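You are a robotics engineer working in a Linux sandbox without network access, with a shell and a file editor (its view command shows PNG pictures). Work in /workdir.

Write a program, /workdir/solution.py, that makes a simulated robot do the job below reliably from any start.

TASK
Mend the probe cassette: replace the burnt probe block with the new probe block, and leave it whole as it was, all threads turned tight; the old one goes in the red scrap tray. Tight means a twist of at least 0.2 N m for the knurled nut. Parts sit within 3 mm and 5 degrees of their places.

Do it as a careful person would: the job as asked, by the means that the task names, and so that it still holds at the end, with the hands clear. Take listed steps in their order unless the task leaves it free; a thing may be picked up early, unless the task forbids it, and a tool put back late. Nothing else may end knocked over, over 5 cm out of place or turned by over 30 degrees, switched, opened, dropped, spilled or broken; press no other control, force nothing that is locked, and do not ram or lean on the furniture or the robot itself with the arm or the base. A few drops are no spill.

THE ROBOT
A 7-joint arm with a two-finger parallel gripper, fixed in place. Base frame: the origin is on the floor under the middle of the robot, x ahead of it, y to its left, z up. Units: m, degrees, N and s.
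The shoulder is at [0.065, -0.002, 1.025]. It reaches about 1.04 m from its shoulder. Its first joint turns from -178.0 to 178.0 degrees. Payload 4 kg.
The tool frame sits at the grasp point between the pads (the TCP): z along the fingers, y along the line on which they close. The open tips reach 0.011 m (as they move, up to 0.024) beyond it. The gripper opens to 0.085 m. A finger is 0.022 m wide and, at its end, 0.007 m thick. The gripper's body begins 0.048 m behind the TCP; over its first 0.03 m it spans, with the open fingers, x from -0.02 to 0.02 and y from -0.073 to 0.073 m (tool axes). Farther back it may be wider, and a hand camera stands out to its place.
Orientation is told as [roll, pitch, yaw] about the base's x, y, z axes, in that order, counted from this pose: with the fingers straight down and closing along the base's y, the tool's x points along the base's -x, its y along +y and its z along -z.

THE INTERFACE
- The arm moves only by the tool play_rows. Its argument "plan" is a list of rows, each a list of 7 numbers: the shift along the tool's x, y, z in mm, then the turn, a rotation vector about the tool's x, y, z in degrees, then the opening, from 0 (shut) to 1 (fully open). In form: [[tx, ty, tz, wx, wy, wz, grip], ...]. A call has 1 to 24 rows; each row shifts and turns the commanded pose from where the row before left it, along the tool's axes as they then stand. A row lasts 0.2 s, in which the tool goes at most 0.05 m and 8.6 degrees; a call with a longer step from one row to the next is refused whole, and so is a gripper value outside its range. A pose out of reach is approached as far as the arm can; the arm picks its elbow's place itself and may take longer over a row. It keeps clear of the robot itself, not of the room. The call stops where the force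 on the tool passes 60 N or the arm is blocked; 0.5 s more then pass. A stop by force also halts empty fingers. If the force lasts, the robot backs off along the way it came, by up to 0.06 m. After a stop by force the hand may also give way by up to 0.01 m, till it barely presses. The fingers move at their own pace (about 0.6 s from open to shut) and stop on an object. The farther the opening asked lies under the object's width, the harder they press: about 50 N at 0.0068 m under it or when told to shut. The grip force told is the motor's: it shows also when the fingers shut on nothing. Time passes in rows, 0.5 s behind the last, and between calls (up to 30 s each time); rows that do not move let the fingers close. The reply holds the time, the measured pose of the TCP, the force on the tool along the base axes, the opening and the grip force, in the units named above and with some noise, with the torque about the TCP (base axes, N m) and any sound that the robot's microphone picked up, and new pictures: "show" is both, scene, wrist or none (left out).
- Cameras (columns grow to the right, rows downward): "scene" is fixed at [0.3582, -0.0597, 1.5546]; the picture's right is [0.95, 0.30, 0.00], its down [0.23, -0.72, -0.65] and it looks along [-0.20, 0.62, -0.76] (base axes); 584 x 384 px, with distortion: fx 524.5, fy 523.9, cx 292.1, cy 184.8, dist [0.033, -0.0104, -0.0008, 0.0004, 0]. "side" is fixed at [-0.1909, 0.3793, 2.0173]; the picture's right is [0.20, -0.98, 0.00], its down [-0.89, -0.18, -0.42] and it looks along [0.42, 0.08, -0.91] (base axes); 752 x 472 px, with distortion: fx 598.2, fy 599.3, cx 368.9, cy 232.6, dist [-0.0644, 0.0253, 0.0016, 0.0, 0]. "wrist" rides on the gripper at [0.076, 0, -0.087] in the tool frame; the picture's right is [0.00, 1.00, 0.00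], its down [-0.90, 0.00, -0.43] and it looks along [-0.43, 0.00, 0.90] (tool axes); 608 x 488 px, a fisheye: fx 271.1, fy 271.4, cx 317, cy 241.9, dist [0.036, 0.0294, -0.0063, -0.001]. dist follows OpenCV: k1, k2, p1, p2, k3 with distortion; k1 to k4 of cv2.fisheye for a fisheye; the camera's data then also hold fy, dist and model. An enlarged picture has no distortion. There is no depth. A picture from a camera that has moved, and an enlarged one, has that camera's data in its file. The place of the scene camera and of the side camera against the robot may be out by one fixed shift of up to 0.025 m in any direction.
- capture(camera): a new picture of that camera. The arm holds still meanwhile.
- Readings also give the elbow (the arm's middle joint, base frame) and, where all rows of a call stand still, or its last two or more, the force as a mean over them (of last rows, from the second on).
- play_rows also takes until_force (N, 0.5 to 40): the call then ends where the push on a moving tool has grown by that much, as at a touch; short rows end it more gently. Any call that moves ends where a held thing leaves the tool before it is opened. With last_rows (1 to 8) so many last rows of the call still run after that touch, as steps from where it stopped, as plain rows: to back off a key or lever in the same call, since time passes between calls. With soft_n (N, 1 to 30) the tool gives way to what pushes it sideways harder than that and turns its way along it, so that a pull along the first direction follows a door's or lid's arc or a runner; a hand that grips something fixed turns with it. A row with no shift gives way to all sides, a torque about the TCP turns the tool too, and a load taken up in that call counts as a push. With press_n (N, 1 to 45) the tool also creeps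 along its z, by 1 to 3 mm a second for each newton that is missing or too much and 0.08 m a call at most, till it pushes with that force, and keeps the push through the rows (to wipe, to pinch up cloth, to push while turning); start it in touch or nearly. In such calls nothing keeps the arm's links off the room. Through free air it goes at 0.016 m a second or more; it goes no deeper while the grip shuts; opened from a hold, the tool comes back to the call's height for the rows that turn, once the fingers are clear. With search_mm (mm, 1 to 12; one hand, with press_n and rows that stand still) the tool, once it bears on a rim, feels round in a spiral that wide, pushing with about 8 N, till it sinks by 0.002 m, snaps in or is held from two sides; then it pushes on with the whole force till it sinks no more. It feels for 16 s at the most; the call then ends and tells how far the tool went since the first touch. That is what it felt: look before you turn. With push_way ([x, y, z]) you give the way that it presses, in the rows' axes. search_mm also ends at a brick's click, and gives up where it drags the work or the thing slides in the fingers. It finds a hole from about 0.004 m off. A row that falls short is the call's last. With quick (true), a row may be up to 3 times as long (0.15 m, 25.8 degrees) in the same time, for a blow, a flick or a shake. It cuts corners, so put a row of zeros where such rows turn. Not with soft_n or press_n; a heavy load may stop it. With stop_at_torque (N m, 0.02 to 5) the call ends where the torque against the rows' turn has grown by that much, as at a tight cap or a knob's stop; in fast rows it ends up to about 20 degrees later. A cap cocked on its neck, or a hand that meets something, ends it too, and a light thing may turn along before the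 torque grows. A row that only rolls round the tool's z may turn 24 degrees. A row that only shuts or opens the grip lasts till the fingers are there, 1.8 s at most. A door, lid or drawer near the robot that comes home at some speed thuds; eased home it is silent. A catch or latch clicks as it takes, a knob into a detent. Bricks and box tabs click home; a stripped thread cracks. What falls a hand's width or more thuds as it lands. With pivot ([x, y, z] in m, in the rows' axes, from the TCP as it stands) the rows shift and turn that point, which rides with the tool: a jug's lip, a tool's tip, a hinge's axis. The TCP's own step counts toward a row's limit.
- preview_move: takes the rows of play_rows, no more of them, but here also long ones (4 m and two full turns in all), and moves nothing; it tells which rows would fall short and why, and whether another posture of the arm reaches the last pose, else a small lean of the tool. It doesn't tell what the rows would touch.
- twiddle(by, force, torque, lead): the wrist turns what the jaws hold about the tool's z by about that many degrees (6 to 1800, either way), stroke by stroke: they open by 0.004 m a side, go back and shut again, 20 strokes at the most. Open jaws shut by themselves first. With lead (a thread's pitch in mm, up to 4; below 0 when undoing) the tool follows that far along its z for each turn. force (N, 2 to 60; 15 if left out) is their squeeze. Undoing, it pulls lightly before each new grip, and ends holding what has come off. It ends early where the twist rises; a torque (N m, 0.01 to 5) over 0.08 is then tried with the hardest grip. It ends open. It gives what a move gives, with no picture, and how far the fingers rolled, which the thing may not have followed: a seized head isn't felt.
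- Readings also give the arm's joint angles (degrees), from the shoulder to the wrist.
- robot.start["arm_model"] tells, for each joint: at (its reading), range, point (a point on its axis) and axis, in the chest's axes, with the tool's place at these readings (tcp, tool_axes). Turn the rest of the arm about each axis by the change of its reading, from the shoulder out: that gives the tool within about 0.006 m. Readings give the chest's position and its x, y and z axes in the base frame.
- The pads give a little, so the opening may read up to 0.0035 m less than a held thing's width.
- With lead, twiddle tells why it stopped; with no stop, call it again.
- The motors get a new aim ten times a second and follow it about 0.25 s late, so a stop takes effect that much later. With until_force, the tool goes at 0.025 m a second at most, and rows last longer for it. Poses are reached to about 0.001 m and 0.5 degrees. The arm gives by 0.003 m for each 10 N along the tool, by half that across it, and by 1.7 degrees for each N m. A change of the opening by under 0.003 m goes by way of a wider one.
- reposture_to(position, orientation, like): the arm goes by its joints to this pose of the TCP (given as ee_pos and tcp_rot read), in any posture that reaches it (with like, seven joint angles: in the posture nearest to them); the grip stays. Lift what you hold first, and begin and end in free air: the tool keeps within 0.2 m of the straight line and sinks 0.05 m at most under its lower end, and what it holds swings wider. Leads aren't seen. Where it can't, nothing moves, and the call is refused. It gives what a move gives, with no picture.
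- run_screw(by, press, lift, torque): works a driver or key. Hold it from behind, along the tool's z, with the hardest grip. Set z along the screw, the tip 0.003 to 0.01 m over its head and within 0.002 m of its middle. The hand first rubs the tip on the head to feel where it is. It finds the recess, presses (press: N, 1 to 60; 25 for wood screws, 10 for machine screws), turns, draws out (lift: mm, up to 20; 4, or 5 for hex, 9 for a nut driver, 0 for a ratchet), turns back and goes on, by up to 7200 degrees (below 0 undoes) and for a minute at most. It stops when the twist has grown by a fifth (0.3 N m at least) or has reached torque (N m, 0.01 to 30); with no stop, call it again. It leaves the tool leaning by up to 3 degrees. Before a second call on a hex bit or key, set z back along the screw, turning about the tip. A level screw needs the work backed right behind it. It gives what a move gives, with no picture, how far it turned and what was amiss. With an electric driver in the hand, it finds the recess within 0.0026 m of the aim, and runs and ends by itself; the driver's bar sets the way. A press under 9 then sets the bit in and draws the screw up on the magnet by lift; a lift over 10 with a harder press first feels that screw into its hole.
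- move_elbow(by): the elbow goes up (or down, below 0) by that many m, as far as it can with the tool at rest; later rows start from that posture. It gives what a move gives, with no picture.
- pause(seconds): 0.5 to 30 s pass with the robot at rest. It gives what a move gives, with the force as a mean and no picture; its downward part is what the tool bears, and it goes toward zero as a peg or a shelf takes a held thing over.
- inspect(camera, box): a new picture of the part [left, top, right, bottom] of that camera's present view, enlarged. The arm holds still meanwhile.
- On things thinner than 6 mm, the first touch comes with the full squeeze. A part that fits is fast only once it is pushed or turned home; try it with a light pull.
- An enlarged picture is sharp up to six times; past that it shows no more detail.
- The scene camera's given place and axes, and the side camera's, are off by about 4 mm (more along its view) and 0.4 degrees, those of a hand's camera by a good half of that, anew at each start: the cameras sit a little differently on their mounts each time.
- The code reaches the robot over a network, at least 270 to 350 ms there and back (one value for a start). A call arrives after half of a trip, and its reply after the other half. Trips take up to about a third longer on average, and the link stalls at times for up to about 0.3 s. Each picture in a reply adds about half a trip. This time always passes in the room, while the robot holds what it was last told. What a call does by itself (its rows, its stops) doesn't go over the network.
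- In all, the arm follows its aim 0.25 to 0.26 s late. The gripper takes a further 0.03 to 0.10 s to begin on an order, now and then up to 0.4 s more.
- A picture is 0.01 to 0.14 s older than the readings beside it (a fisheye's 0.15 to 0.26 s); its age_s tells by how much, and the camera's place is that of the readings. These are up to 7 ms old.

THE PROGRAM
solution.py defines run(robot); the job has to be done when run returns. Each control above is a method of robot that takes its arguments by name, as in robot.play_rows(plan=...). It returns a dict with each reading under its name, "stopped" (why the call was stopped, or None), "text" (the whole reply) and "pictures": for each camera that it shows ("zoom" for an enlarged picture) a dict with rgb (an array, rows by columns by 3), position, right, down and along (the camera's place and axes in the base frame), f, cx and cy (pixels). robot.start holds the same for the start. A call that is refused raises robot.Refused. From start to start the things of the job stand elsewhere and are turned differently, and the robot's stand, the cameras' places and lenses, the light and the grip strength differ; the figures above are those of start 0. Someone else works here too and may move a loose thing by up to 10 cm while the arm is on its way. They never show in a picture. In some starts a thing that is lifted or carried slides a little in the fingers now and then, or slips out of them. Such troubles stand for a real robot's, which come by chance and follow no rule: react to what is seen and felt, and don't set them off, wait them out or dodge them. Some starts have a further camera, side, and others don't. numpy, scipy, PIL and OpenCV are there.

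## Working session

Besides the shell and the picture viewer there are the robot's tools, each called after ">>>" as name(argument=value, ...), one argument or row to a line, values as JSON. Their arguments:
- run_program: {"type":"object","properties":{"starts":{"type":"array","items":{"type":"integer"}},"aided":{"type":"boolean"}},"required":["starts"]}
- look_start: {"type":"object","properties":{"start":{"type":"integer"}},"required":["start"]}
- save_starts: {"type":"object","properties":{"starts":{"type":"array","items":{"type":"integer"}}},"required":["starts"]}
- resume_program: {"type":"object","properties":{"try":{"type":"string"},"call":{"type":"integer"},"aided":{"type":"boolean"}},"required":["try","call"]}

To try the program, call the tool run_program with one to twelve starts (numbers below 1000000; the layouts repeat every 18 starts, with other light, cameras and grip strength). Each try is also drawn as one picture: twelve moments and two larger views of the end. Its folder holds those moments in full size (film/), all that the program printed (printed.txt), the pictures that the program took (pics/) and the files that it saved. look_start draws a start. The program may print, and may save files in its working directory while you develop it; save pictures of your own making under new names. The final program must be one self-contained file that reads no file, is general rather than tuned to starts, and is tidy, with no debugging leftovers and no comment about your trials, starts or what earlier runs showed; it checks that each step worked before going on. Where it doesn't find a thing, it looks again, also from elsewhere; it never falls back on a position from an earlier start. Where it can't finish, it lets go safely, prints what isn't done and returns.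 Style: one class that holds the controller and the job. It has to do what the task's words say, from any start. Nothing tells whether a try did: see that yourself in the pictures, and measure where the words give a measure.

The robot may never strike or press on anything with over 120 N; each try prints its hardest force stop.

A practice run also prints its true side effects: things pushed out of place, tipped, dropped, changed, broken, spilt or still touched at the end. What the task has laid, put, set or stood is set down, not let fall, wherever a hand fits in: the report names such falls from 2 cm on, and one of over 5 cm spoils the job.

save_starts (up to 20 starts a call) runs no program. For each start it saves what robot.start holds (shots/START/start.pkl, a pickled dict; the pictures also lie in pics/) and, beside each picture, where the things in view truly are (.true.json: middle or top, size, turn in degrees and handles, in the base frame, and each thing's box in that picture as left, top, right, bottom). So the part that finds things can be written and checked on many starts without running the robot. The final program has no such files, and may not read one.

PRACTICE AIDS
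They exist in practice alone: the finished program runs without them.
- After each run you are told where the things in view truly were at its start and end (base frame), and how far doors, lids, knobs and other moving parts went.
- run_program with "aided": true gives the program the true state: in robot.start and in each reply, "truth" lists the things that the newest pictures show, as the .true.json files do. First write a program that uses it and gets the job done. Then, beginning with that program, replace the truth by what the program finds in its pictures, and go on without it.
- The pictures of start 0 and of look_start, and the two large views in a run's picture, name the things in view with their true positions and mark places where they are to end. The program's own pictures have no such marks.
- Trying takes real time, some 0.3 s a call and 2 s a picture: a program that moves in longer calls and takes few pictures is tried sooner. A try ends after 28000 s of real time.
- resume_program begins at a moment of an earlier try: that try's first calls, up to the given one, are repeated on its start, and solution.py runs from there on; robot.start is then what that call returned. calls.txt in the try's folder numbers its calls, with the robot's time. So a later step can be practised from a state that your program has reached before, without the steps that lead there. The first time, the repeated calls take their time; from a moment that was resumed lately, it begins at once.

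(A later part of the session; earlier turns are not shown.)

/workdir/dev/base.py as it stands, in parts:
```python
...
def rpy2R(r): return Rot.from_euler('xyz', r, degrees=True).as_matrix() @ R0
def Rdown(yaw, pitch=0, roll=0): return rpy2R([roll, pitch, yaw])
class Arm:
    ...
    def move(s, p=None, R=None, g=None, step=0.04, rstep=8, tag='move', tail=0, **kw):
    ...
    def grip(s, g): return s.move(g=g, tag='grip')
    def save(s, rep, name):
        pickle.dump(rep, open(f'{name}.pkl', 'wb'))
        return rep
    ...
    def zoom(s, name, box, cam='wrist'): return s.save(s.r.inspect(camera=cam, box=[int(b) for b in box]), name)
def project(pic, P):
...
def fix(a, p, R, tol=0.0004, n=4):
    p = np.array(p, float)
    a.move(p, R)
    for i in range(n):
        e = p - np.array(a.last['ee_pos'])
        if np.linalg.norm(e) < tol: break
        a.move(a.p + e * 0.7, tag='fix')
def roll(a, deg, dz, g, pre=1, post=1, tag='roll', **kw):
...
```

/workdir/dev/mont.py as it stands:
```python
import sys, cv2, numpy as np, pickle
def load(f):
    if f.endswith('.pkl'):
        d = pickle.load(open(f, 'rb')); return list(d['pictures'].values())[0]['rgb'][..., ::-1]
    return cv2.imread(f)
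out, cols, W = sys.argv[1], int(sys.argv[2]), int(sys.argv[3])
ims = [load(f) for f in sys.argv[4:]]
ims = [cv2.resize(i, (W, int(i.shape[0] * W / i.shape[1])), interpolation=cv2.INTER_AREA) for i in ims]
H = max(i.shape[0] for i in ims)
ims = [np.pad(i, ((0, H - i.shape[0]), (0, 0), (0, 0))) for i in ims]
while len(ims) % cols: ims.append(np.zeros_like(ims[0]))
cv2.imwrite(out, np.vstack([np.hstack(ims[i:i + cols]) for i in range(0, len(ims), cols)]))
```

```bash
cd /workdir; R=$(ls -d runs/* | tail -1); echo $R; grep -v "joints allow" $R/printed.txt | cut -c1-220 | grep -v '^move\|^fix'; tail -2 $R/calls.txt
```

```text
runs/006_start8
roll t 8.1 p [0.4876, 0.3338, 0.86] rot [-0.1, 0.0, 89.8] F [-0.2, -0.1, -0.2] T [-0.01, -0.04, -0.02] w 0.0388 0.1 J [71.7, 57.7, 70.1, 83.2, -54.7, 77.0, -88.7] stop None
undo t 18.9 p [0.4883, 0.3336, 0.82] rot [0.1, 0.1, -29.6] F [-3.8, -2.5, 0.5] T [-0.09, -0.02, 0.01] w 0.0261 51.0 J [9.3, 59.2, -58.0, 82.2, 52.0, 67.4, 75.7] stop None
back t 24.0 p [0.4881, 0.335, 0.8196] rot [0.0, -0.2, 89.9] F [0.5, -0.1, 0.2] T [0.04, 0.01, 0.02] w 0.0356 0.1 J [68.0, 56.2, 58.4, 85.0, -50.2, 67.4, -91.1] stop None
undo t 28.5 p [0.4882, 0.3338, 0.8191] rot [0.1, 0.1, -29.7] F [-3.9, 0.1, -5.5] T [0.07, 0.04, -0.02] w 0.0261 19.8 J [8.9, 60.1, -59.6, 82.2, 53.4, 68.4, 74.8] stop None
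back t 33.9 p [0.4884, 0.3344, 0.8216] rot [-0.3, 0.0, 89.9] F [0.6, -0.3, 1.5] T [-0.02, 0.01, -0.02] w 0.036 0.0 J [68.8, 56.7, 60.2, 85.1, -51.3, 68.2, -90.6] stop None
undo t 38.6 p [0.4883, 0.334, 0.8202] rot [-0.2, 0.0, -30.0] F [-0.2, -1.4, 0.6] T [-0.01, -0.02, -0.02] w 0.026 18.5 J [8.1, 61.7, -62.6, 81.9, 56.0, 70.7, 73.0] stop None
back t 43.0 p [0.488, 0.3346, 0.8227] rot [-0.1, 0.0, 89.9] F [0.1, 0.6, -0.4] T [-0.01, -0.02, -0.01] w 0.036 0.1 J [68.1, 55.9, 58.5, 84.9, -49.8, 67.5, -91.5] stop None
undo t 47.6 p [0.4879, 0.3342, 0.8222] rot [0.1, -0.2, -29.7] F [0.6, -1.3, -0.6] T [-0.08, -0.05, 0.02] w 0.0252 17.5 J [8.9, 59.8, -59.7, 82.2, 53.4, 68.6, 74.6] stop None
back t 51.9 p [0.4878, 0.3351, 0.8229] rot [-0.2, 0.0, 89.8] F [-0.1, -0.2, 0.1] T [0.0, 0.04, 0.01] w 0.0355 0.1 J [70.3, 58.8, 64.6, 85.0, -54.7, 71.2, -88.6] stop None
undo t 56.5 p [0.4879, 0.3338, 0.8234] rot [0.1, 0.0, -29.5] F [-2.5, -1.0, -0.2] T [-0.06, 0.02, 0.02] w 0.0253 14.9 J [9.2, 59.2, -58.7, 82.1, 52.3, 68.1, 75.6] stop None
back t 61.0 p [0.4878, 0.3335, 0.8233] rot [-0.1, 0.0, 89.8] F [0.2, -0.2, -0.4] T [0.02, -0.01, 0.01] w 0.0356 0.2 J [69.2, 57.1, 61.5, 85.0, -52.0, 69.2, -90.1] stop None
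undo t 65.7 p [0.4878, 0.334, 0.8243] rot [-0.1, 0.2, -29.7] F [-2.7, -0.7, -0.1] T [-0.06, 0.03, -0.04] w 0.0253 15.6 J [9.2, 59.3, -58.8, 81.8, 52.0, 68.4, 75.7] stop None
back t 70.0 p [0.4883, 0.3351, 0.825] rot [-0.3, -0.1, 90.0] F [0.3, 0.2, 0.3] T [-0.04, 0.01, 0.0] w 0.0355 0.1 J [71.2, 60.0, 67.5, 85.0, -56.8, 73.1, -87.3] stop None
undo t 74.7 p [0.4887, 0.3336, 0.825] rot [0.0, -0.2, -29.7] F [1.1, -1.6, -3.3] T [-0.03, -0.05, 0.06] w 0.0251 15.7 J [9.7, 58.3, -57.3, 82.0, 51.0, 67.5, 76.1] stop None
back t 79.8 p [0.4872, 0.334, 0.8254] rot [0.0, 0.0, 90.1] F [-0.5, 0.4, 0.2] T [-0.04, 0.02, 0.01] w 0.0357 0.0 J [70.1, 58.3, 64.2, 85.0, -54.1, 71.1, -88.6] stop None
undo t 85.3 p [0.4879, 0.3341, 0.8263] rot [-0.1, 0.0, -30.0] F [0.9, 0.1, -1.7] T [-0.02, -0.03, -0.02] w 0.025 15.0 J [7.9, 61.3, -63.4, 81.7, 55.9, 71.4, 73.1] stop None
back t 89.8 p [0.4879, 0.3339, 0.8266] rot [-0.2, 0.1, 89.9] F [0.4, 0.6, -0.7] T [0.01, 0.01, 0.0] w 0.0359 0.0 J [69.1, 56.6, 61.1, 84.8, -51.2, 69.2, -90.6] stop None
twiddle t 160.4 p [0.4878, 0.3343, 0.8281] rot [0.2, -0.2, -87.3] F [-0.1, 0.0, 0.6] T [0.03, 0.0, 0.01] w 0.0378 0.1 J [33.6, 44.4, -7.6, 83.0, 7.0, 53.0, 49.4] stop None
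     ['mean force: [0.09, 0.03, -0.06]', 'fingers rolled: -720.0', 'strokes: 7']
twiddle t 228.6 p [0.4878, 0.3337, 0.8298] rot [0.3, -0.6, 50.2] F [0.4, -0.1, 0.1] T [0.01, 0.02, -0.01] w 0.0382 0.0 J [12.2, 54.0, -49.3, 82.5, 43.2, 62.8, 160.9] stop None
     ['mean force: [-0.01, 0.11, -0.06]', 'fingers rolled: -681.0', 'strokes: 6']
twiddle t 294.1 p [0.489, 0.3358, 0.83] rot [0.2, 1.0, -125.5] F [0.2, 0.2, 0.1] T [0.0, -0.01, 0.02] w 0.0387 0.0 J [32.9, 44.0, -8.6, 83.6, 7.5, 51.9, 10.9] stop None
     ['mean force: [0.0, 0.06, 0.15]', 'fingers rolled: -367.0', 'strokes: 6']
twiddle t 364.4 p [0.4881, 0.3339, 0.8307] rot [0.6, 1.1, -120.9] F [0.7, 0.3, -0.2] T [0.0, 0.0, -0.04] w 0.0387 0.0 J [31.4, 43.9, -11.3, 84.3, 10.3, 51.7, 13.3] stop None
     ['mean force: [-0.17, 0.18, -0.16]', 'fingers rolled: -486.0', 'strokes: 7']
touch t 371.7 p [0.6198, 0.4204, 0.7643] rot [-0.2, 0.0, -90.0] F [-0.2, -0.9, 1.0] T [0.01, 0.02, -0.02] w 0.0166 0.0 J [32.7, 72.4, -16.3, 34.1, 15.9, 75.1, 47.9] stop stopped in row 8: the force on the tool changed by
grip t 372.9 p [0.6199, 0.4204, 0.7642] rot [-0.2, 0.0, -90.0] F [1.1, -1.1, 0.0] T [0.01, 0.0, 0.0] w 0.0428 0.0 J [32.7, 72.4, -16.3, 34.1, 15.9, 75.1, 47.9] stop None
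roll t 381.4 p [0.4874, 0.1858, 0.8584] rot [-0.1, 0.1, 90.2] F [0.3, -0.1, 0.1] T [0.0, -0.02, 0.02] w 0.0388 0.0 J [64.0, 51.6, 72.0, 100.0, -52.5, 69.6, -67.1] stop None
undo t 396.3 p [0.4876, 0.1861, 0.8203] rot [0.3, -0.2, -29.8] F [1.4, 2.6, -2.3] T [-0.07, 0.08, 0.01] w 0.0259 42.1 J [-12.3, 55.6, -63.7, 99.3, 56.3, 62.9, 79.8] stop None
back t 400.5 p [0.4874, 0.1856, 0.8198] rot [-0.4, 0.0, 89.6] F [-0.1, 0.4, -0.2] T [-0.01, -0.02, 0.0] w 0.0356 0.0 J [61.2, 52.0, 64.6, 102.4, -53.6, 62.1, -67.3] stop None
undo t 404.9 p [0.487, 0.1866, 0.8196] rot [0.3, -0.2, -29.6] F [-2.0, 2.3, -4.5] T [0.04, 0.03, 0.01] w 0.026 18.7 J [-13.3, 57.7, -66.9, 99.4, 59.0, 65.3, 77.9] stop None
back t 409.8 p [0.4874, 0.1857, 0.821] rot [-0.3, 0.1, 89.9] F [0.6, -0.2, -0.7] T [0.02, 0.0, 0.04] w 0.0358 0.1 J [60.5, 50.9, 62.7, 102.1, -51.8, 61.0, -68.5] stop None
undo t 414.1 p [0.4886, 0.1855, 0.8216] rot [0.2, -0.6, -29.9] F [2.6, 0.3, -3.7] T [-0.12, -0.04, 0.01] w 0.0251 17.2 J [-12.5, 55.8, -64.4, 99.3, 57.1, 63.6, 79.0] stop None
back t 419.0 p [0.488, 0.1856, 0.8222] rot [-0.4, -0.1, 90.0] F [0.8, 1.0, -0.6] T [0.02, 0.02, -0.01] w 0.0357 0.1 J [60.3, 50.5, 62.4, 102.1, -51.6, 60.8, -68.5] stop None
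undo t 423.4 p [0.4876, 0.1863, 0.8231] rot [0.2, 0.0, -29.8] F [0.9, 2.7, -1.3] T [0.04, -0.08, 0.01] w 0.0252 14.8 J [-12.8, 56.0, -64.9, 99.0, 56.6, 63.9, 79.6] stop None
back t 427.7 p [0.488, 0.1853, 0.8232] rot [-0.4, 0.0, 89.7] F [0.1, 0.0, 0.3] T [-0.03, -0.07, 0.0] w 0.0357 0.1 J [60.3, 50.4, 62.4, 102.1, -51.4, 60.8, -69.0] stop None
undo t 432.0 p [0.4877, 0.186, 0.8241] rot [0.3, -0.2, -29.5] F [-0.1, 3.6, -2.7] T [-0.04, 0.02, -0.04] w 0.0251 15.2 J [-12.8, 56.0, -65.1, 99.1, 56.8, 64.1, 79.7] stop None
back t 436.7 p [0.4877, 0.1851, 0.8253] rot [-0.4, 0.1, 89.9] F [-0.4, -0.6, -0.5] T [-0.01, -0.03, 0.0] w 0.0358 0.1 J [62.1, 52.6, 66.8, 102.1, -54.3, 63.9, -66.4] stop None
undo t 441.1 p [0.487, 0.1863, 0.8255] rot [0.3, -0.2, -29.4] F [-2.0, 2.4, -0.8] T [0.01, 0.1, 0.0] w 0.0252 15.1 J [-12.9, 56.0, -65.4, 99.0, 56.8, 64.4, 79.7] stop None
back t 445.3 p [0.4875, 0.1853, 0.8258] rot [-0.5, 0.0, 90.0] F [1.3, 0.0, -0.4] T [0.0, -0.01, 0.01] w 0.0357 0.1 J [62.1, 52.5, 66.8, 102.2, -54.3, 63.8, -66.3] stop None
undo t 449.7 p [0.4873, 0.1863, 0.8267] rot [0.1, 0.1, -29.6] F [-1.4, 1.6, -0.2] T [0.05, 0.03, -0.03] w 0.0252 15.7 J [-12.9, 56.0, -65.4, 98.5, 56.2, 64.8, 80.1] stop None
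back t 454.2 p [0.4878, 0.1858, 0.8262] rot [-0.2, 0.2, 90.1] F [-0.4, -0.4, -0.7] T [0.01, -0.01, 0.0] w 0.0355 0.0 J [61.4, 51.5, 64.9, 101.7, -52.5, 62.9, -67.7] stop None
undo t 458.6 p [0.4875, 0.186, 0.8272] rot [0.3, -0.1, -29.5] F [-0.4, 2.6, 0.3] T [-0.04, 0.0, -0.03] w 0.0253 15.4 J [-12.1, 54.0, -62.6, 98.9, 54.1, 62.4, 81.7] stop None
back t 462.8 p [0.4872, 0.1851, 0.8273] rot [-0.5, 0.0, 89.8] F [0.3, 0.8, 0.3] T [0.0, -0.01, 0.0] w 0.0356 0.1 J [62.2, 52.2, 66.7, 102.2, -53.9, 63.7, -66.8] stop None
twiddle t 475.4 p [0.487, 0.1859, 0.8329] rot [0.0, -0.2, 39.9] F [1.4, -0.8, 0.3] T [-0.05, 0.0, 0.01] w 0.0252 51.9 J [2.0, 40.6, -33.5, 99.2, 28.5, 48.7, 171.6] stop it has come off its thread and is still held
     ['fingers rolled: -310.0', 'strokes: 2', 'stopped: it has come off its thread and is still held']
touch t 483.7 p [0.6187, 0.36, 0.7716] rot [0.0, 0.3, -90.0] F [-0.1, -0.4, -0.5] T [-0.01, 0.02, -0.02] w 0.0252 51.8 J [29.6, 64.2, -8.2, 50.2, 7.8, 65.8, 53.6] stop stopped in row 5: the force on the tool changed by a
grip t 484.9 p [0.6186, 0.36, 0.7716] rot [-0.1, 0.3, -90.0] F [1.1, 0.2, 0.5] T [-0.01, 0.03, 0.02] w 0.042 0.0 J [29.6, 64.2, -8.2, 50.2, 7.8, 65.8, 53.6] stop None
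[{'name': 'probe block', 'centre': [0.488, 0.296, 0.775], 'size': [0.02, 0.032, 0.043], 'yaw': -90.0, 'tilt': 0, 'foot_top_z': [0.754, 0.797]}, {'name': 'probe block', 'centre': [0.488, 0.224, 0.775], 'size': [0.02, 0.03
71 488.9 s play_rows
72 489.3 s inspect
```

```bash
cd /workdir; cat >> dev/base.py <<'EOF'
def shot(a, name, P, half=0.1):
    """zoom round the world point P, +-half metres"""
    R = rpy2R(a.last['tcp_rot']); p = np.array(a.last['ee_pos'])
    w = a.r.start['pictures'].get('wrist') if 'pictures' in a.r.start else None
    pic = dict(position=p + R @ [0.076, 0, -0.087], right=R @ [0, 1, 0], down=R @ [-0.9026, 0, -0.4305], along=R @ [-0.4305, 0, 0.9026], f=271.1, cx=317, cy=241.9, fy=271.4, model='fisheye', dist=[0.036, 0.0294, -0.0063, -0.001])
    u = project(pic, P)[0]; h = np.arctan(half / np.linalg.norm(np.array(P) - pic['position'])) * 271
    rep = a.zoom(name, [max(0, u[0] - h), max(0, u[1] - h), min(607, u[0] + h), min(487, u[1] + h)])
    rep['arm'] = {k: a.last[k] for k in ('ee_pos', 'tcp_rot', 'gripper_width')}
    a.save(rep, name)
    return rep
def hover(a, P, yaw, h, off=0.0, g=None):
    R = Rdown(yaw)
    a.move(np.array([P[0], P[1], h]) - R[:, 0] * off, R, g=g)
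EOF
cat > dev/e6.py <<'EOF'
def run(robot):
    a = Arm(robot)
    R = Rdown(-90); C = np.array([0.488, 0.26, 0.79])
    a.move([0.488, 0.26, 0.90], R, g=1)
    for k, yaw in enumerate([0, -90, -180, -270]):
        hover(a, C, yaw, 0.87, 0.02); shot(a, f'full{k}', C, 0.11)
    a.move(None, Rdown(-180)); a.move(None, R)
    for y, py in [(0.334, 0.42), (0.186, 0.36)]:
        a.move([0.488, y, 0.86], R, g=0.45)
        roll(a, 180, 0, 0.45, 0, 0)
        fix(a, [0.488, y, 0.83], a.R)
        fix(a, [0.488, y, 0.818], a.R)
        for i in range(14):
            roll(a, -240, -0.667 if i < 9 else 0, 0.2 if i == 0 else 0.25, tag='undo')
            if i >= 8:
                p0 = a.p.copy()
                rep = a.move(a.p + [0, 0, 0.003], step=0.001, tail=2, tag='pull')
                if rep['force'][2] > -3: break
                a.move(p0)
            roll(a, 240, 0, 0.42, post=0, tag='back')
        a.move(a.p + [0, 0, 0.02], g=0.2)
        shot(a, f'nuthand{y}', a.p - [0, 0, 0.015], 0.03)
        a.move([0.62, py, 0.85], R)
        a.move([0.62, py, 0.777], R)
        a.move([0.62, py, 0.76], R, step=0.002, until_force=4, tag='touch')
        a.grip(0.5)
        a.move([0.62, py, 0.86], R)
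    hover(a, C, -90, 0.87, 0.02, g=1); shot(a, 'nonut', C, 0.11)
    S = np.array([0.488, 0.334, 0.79])
    hover(a, S, -90, 0.83, 0.06); shot(a, 'stud_top', S, 0.03)
    hover(a, S, -90, 0.825, -0.01); shot(a, 'stud_side', S, 0.03)
    for name, w, z, px in [('guide', 0.052, 0.8085, 0.40), ('ret', 0.044, 0.797, 0.58)]:
        P = [0.488, 0.26] 
        a.move([*P, 0.85], R, g=(w + 0.014) / 0.085)
        fix(a, [*P, z], R)
        a.grip((w - 0.005) / 0.085)
        shot(a, name + '_grip', [0.488, 0.31, z - 0.02], 0.06)
        a.move(a.p + [0, 0, 0.03], step=0.005, until_force=15, tail=2, tag='lift')
        shot(a, name + '_hand', [0.488, 0.31, z + 0.01], 0.06)
        py = 0.22
        a.move([px, py, a.p[2]], R)
        a.move([px, py, 0.772], R)
        a.move([px, py, 0.755], R, step=0.002, until_force=4, tag='touch')
        a.grip((w + 0.014) / 0.085)
        a.move([px, py, 0.86], R, g=1)
        for k, yaw in enumerate([-90, -180]):
            hover(a, [px, py], yaw, 0.82, 0.02); shot(a, f'{name}_bench{k}', [px, py, 0.745], 0.11)
        a.move([px, py, 0.87])
        for k, yaw in enumerate([-180, -90]):
            hover(a, C, yaw, 0.85, 0.02); rep = shot(a, f'no{name}{k}', C - [0, 0, 0.01], 0.11)
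    print([t for t in rep['truth']])
EOF
cat dev/base.py dev/e6.py > solution.py
```

```text
(no output)
```

>>> run_program(
  starts=[8],
  aided=true,
)

```text
start 8: the program ran to its end; ended at 331 s after 142 calls; force stops 0; side effects: none; picture: runs/007_start8/film.png
truly, at the start (base frame, m): probe block middle [0.488, 0.296, 0.775], turned -90.0 degrees; probe block middle [0.488, 0.224, 0.775], turned -90.0 degrees; new probe block middle [0.443, 0.413, 0.761], turned -52.0 degrees; retainer plate middle [0.488, 0.26, 0.782], turned -90.0 degrees; guide plate middle [0.488, 0.26, 0.793], turned -90.0 degrees; knurled nut middle [0.488, 0.334, 0.799], turned -90.0 degrees; knurled nut middle [0.488, 0.186, 0.799], turned -90.0 degrees; burnt probe block middle [0.488, 0.26, 0.775], turned -90.0 degrees; red scrap tray top [0.578, 0.05, 0.744], turned -90.0 degrees
truly, at the end (base frame, m): probe block middle [0.488, 0.296, 0.775], turned -90.0 degrees; probe block middle [0.488, 0.224, 0.775], turned -90.0 degrees; new probe block middle [0.443, 0.413, 0.761], turned -52.0 degrees; retainer plate middle [0.58, 0.22, 0.744], turned -90.0 degrees; guide plate middle [0.399, 0.221, 0.747], turned -90.0 degrees; knurled nut middle [0.62, 0.421, 0.749], turned 75.0 degrees; knurled nut middle [0.62, 0.359, 0.749], turned 75.0 degrees; burnt probe block middle [0.488, 0.26, 0.775], turned -90.0 degrees; red scrap tray top [0.578, 0.05, 0.744], turned -90.0 degrees; scrap tray middle [0.578, 0.05, 0.752], turned -90.0 degrees; leaflet middle [0.79, 0.266, 0.873], turned -97.0 degrees
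0.0, -150.0]"]
move t 323.4 p [0.5599, 0.2207, 0.821] rot [0.0, 0.2, -179.8] F [-0.6, -0.8, 0.2] T [-0.01, 0.01, 0.0] w 0.0852 0.1 J [9.1, 48.2, -26.6, 82.1, 24.2, 55.2, -41.6] stop None
     ["joints allow a turn about the tool's z of: [190.0, -240.0]"]
move t 325.1 p [0.5801, 0.2197, 0.8702] rot [-0.1, 0.0, -179.8] F [-0.4, 0.3, 0.1] T [-0.01, -0.05, -0.02] w 0.0852 0.2 J [7.8, 46.9, -29.0, 74.7, 23.1, 64.1, -38.8] stop None
     ["joints allow a turn about the tool's z of: [190.0, -240.0]"]
move t 326.8 p [0.4668, 0.2599, 0.8504] rot [0.0, 0.2, -179.8] F [-0.8, -1.3, 0.9] T [0.03, 0.0, -0.01] w 0.0852 0.1 J [14.9, 39.2, -28.0, 94.7, 22.4, 51.5, -51.4] stop None
     ["joints allow a turn about the tool's z of: [190.0, -260.0]"]
move t 330.5 p [0.4883, 0.2408, 0.8505] rot [0.2, 0.2, -89.7] F [0.1, 0.8, 0.0] T [0.0, -0.02, 0.02] w 0.0852 0.1 J [-0.3, 47.8, -51.4, 92.6, 41.9, 60.3, 26.8] stop None
     ["joints allow a turn about the tool's z of: [290.0, -170.0]"]
[{'name': 'probe block', 'centre': [0.488, 0.296, 0.775], 'size': [0.02, 0.032, 0.043], 'yaw': -90.0, 'tilt': 0, 'foot_top_z': [0.754, 0.797]}, {'name': 'probe block', 'centre': [0.488, 0.224, 0.775], 'size': [0.02, 0.032, 0.043], 'yaw': -90.0, 'tilt': 0, 'foot_top_z': [0.754, 0.797]}, {'name': 'new probe block', 'centre': [0.443, 0.413, 0.761], 'size': [0.02, 0.032, 0.043], 'yaw': -52.0, 'tilt': 0, 'foot_top_z': [0.74, 0.783]}, {'name': 'retainer plate', 'centre': [0.58, 0.22, 0.744], 'size': [0.176, 0.044, 0.008], 'yaw': -90.0, 'tilt': 0, 'foot_top_z': [0.74, 0.748]}, {'name': 'guide plate', 'centre': [0.399, 0.221, 0.747], 'size': [0.176, 0.052, 0.014], 'yaw': -90.0, 'tilt': 0, 'foot_top_z': [0.74, 0.754]}, {'name': 'knurled nut', 'centre': [0.62, 0.421, 0.749], 'size': [0.026, 0.026, 0.018], 'yaw': 75.0, 'tilt':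 0, 'foot_top_z': [0.74, 0.758]}, {'name': 'knurled nut', 'centre': [0.62, 0.359, 0.749], 'size': [0.026, 0.026, 0.018], 'yaw': 75.0, 'tilt': 0, 'foot_top_z': [0.74, 0.758]}, {'name': 'burnt probe block', 'centre': [0.488, 0.26, 0.775], 'size': [0.02, 0.032, 0.043], 'yaw': -90.0, 'tilt': 0, 'foot_top_z': [0.754, 0.797]}, {'name': 'red scrap tray', 'top': [0.578, 0.05, 0.744], 'size': [0.108, 0.108], 'yaw': -90.0}, {'name': 'scrap tray', 'centre': [0.578, 0.05, 0.752], 'size': [0.12, 0.12, 0.025], 'yaw': -90.0, 'tilt': 0, 'foot_top_z': [0.74, 0.765]}, {'name': 'leaflet', 'centre': [0.79, 0.266, 0.873], 'size': [0.42, 0.193, 0.265], 'yaw': -97.0, 'tilt': 0, 'foot_top_z': [0.74, 1.005]}]
```

```bash
cd /workdir; R=$(ls -d runs/* | tail -1); echo $R; grep -v "joints allow" $R/printed.txt | cut -c1-140 | grep -A1 '^pull\|^lift\|^touch\|^grip' | grep -v '^--\|^move'; tail -2 $R/calls.txt; python3 dev/mont.py /tmp/a.png 3 600 $R/stud*.pkl $R/nuthand0.334.pkl $R/guide_{grip,hand,bench0}.pkl $R/ret_{grip,hand,bench0}.pkl; python3 dev/mont.py /tmp/b.png 3 600 $R/noguide*.pkl $R/noret*.pkl $R/*bench1.pkl
```

```text
runs/007_start8
pull t 122.0 p [0.4879, 0.334, 0.8267] rot [0.2, -0.1, -29.7] F [-2.3, 2.9, -3.4] T [0.03, 0.04, 0.01] w 0.025 20.0 J [8.2, 60.4, -61.8, 82.
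pull t 134.1 p [0.4883, 0.3334, 0.8295] rot [0.1, 0.0, -30.0] F [-0.2, 1.2, -0.4] T [0.01, -0.02, -0.05] w 0.0255 20.5 J [8.2, 60.2, -61.9, 
touch t 143.1 p [0.6201, 0.4209, 0.7704] rot [0.2, 0.0, -90.0] F [-0.4, -0.1, 0.0] T [0.01, 0.02, -0.02] w 0.0255 49.7 J [26.7, 76.1, -46.4,
grip t 144.4 p [0.6201, 0.421, 0.7704] rot [0.2, 0.0, -90.0] F [0.1, -0.6, 0.5] T [-0.01, -0.04, -0.03] w 0.0421 0.0 J [26.7, 76.1, -46.4, 3
pull t 242.7 p [0.4875, 0.1862, 0.8268] rot [0.2, 0.2, -29.8] F [3.1, 2.9, -4.7] T [0.04, -0.03, 0.02] w 0.0251 19.8 J [-12.0, 54.2, -62.5, 
pull t 254.4 p [0.4874, 0.1857, 0.8297] rot [-0.1, 0.2, -30.2] F [-0.1, -0.4, -0.4] T [0.02, -0.03, 0.02] w 0.0251 20.3 J [-12.4, 54.9, -64.
touch t 263.3 p [0.6195, 0.3596, 0.7708] rot [0.1, -0.1, -89.8] F [-0.5, 0.0, 0.0] T [0.02, 0.0, 0.0] w 0.0251 50.2 J [17.9, 71.3, -46.8, 49
grip t 264.8 p [0.6196, 0.3596, 0.7708] rot [0.1, -0.1, -89.8] F [0.6, 0.7, 0.0] T [-0.02, 0.01, 0.02] w 0.0419 0.0 J [17.9, 71.3, -46.8, 49
grip t 278.2 p [0.4881, 0.2597, 0.8084] rot [-0.3, 0.0, -90.3] F [0.5, -0.6, 0.7] T [0.01, 0.03, 0.0] w 0.0522 30.8 J [3.1, 52.8, -49.4, 92.
lift t 281.3 p [0.4889, 0.2598, 0.8385] rot [-0.3, 0.1, -90.3] F [-0.8, -0.3, -0.4] T [-0.04, 0.03, 0.01] w 0.0522 30.9 J [2.4, 50.3, -51.1,
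touch t 287.2 p [0.3995, 0.2207, 0.7622] rot [-0.3, 0.0, -90.3] F [0.2, -0.1, -0.5] T [-0.04, -0.02, -0.01] w 0.0522 31.0 J [3.7, 48.7, -43.
grip t 288.4 p [0.399, 0.22, 0.7619] rot [-0.3, 0.0, -90.3] F [-0.2, -0.2, 0.2] T [0.01, 0.03, -0.06] w 0.0668 0.0 J [3.6, 48.6, -43.9, 113.
grip t 307.0 p [0.4882, 0.26, 0.797] rot [0.1, 0.0, -90.1] F [0.8, 0.3, 0.1] T [-0.02, -0.02, 0.01] w 0.044 31.0 J [4.6, 52.6, -46.5, 92.9, 
lift t 310.3 p [0.489, 0.262, 0.8275] rot [0.1, 0.0, -90.1] F [-1.0, 0.0, -1.3] T [-0.01, 0.0, 0.01] w 0.044 30.6 J [4.0, 50.1, -48.2, 91.2,
touch t 315.9 p [0.5804, 0.2201, 0.7621] rot [0.0, 0.0, -90.1] F [-0.3, -0.7, 0.2] T [-0.01, 0.03, 0.03] w 0.044 30.6 J [0.3, 61.6, -45.5, 7
grip t 317.1 p [0.5803, 0.2201, 0.762] rot [0.0, 0.0, -90.1] F [-0.5, -0.2, 1.1] T [0.01, -0.02, -0.01] w 0.0586 0.0 J [0.3, 61.6, -45.5, 78
141 330.5 s play_rows
142 330.8 s inspect
```

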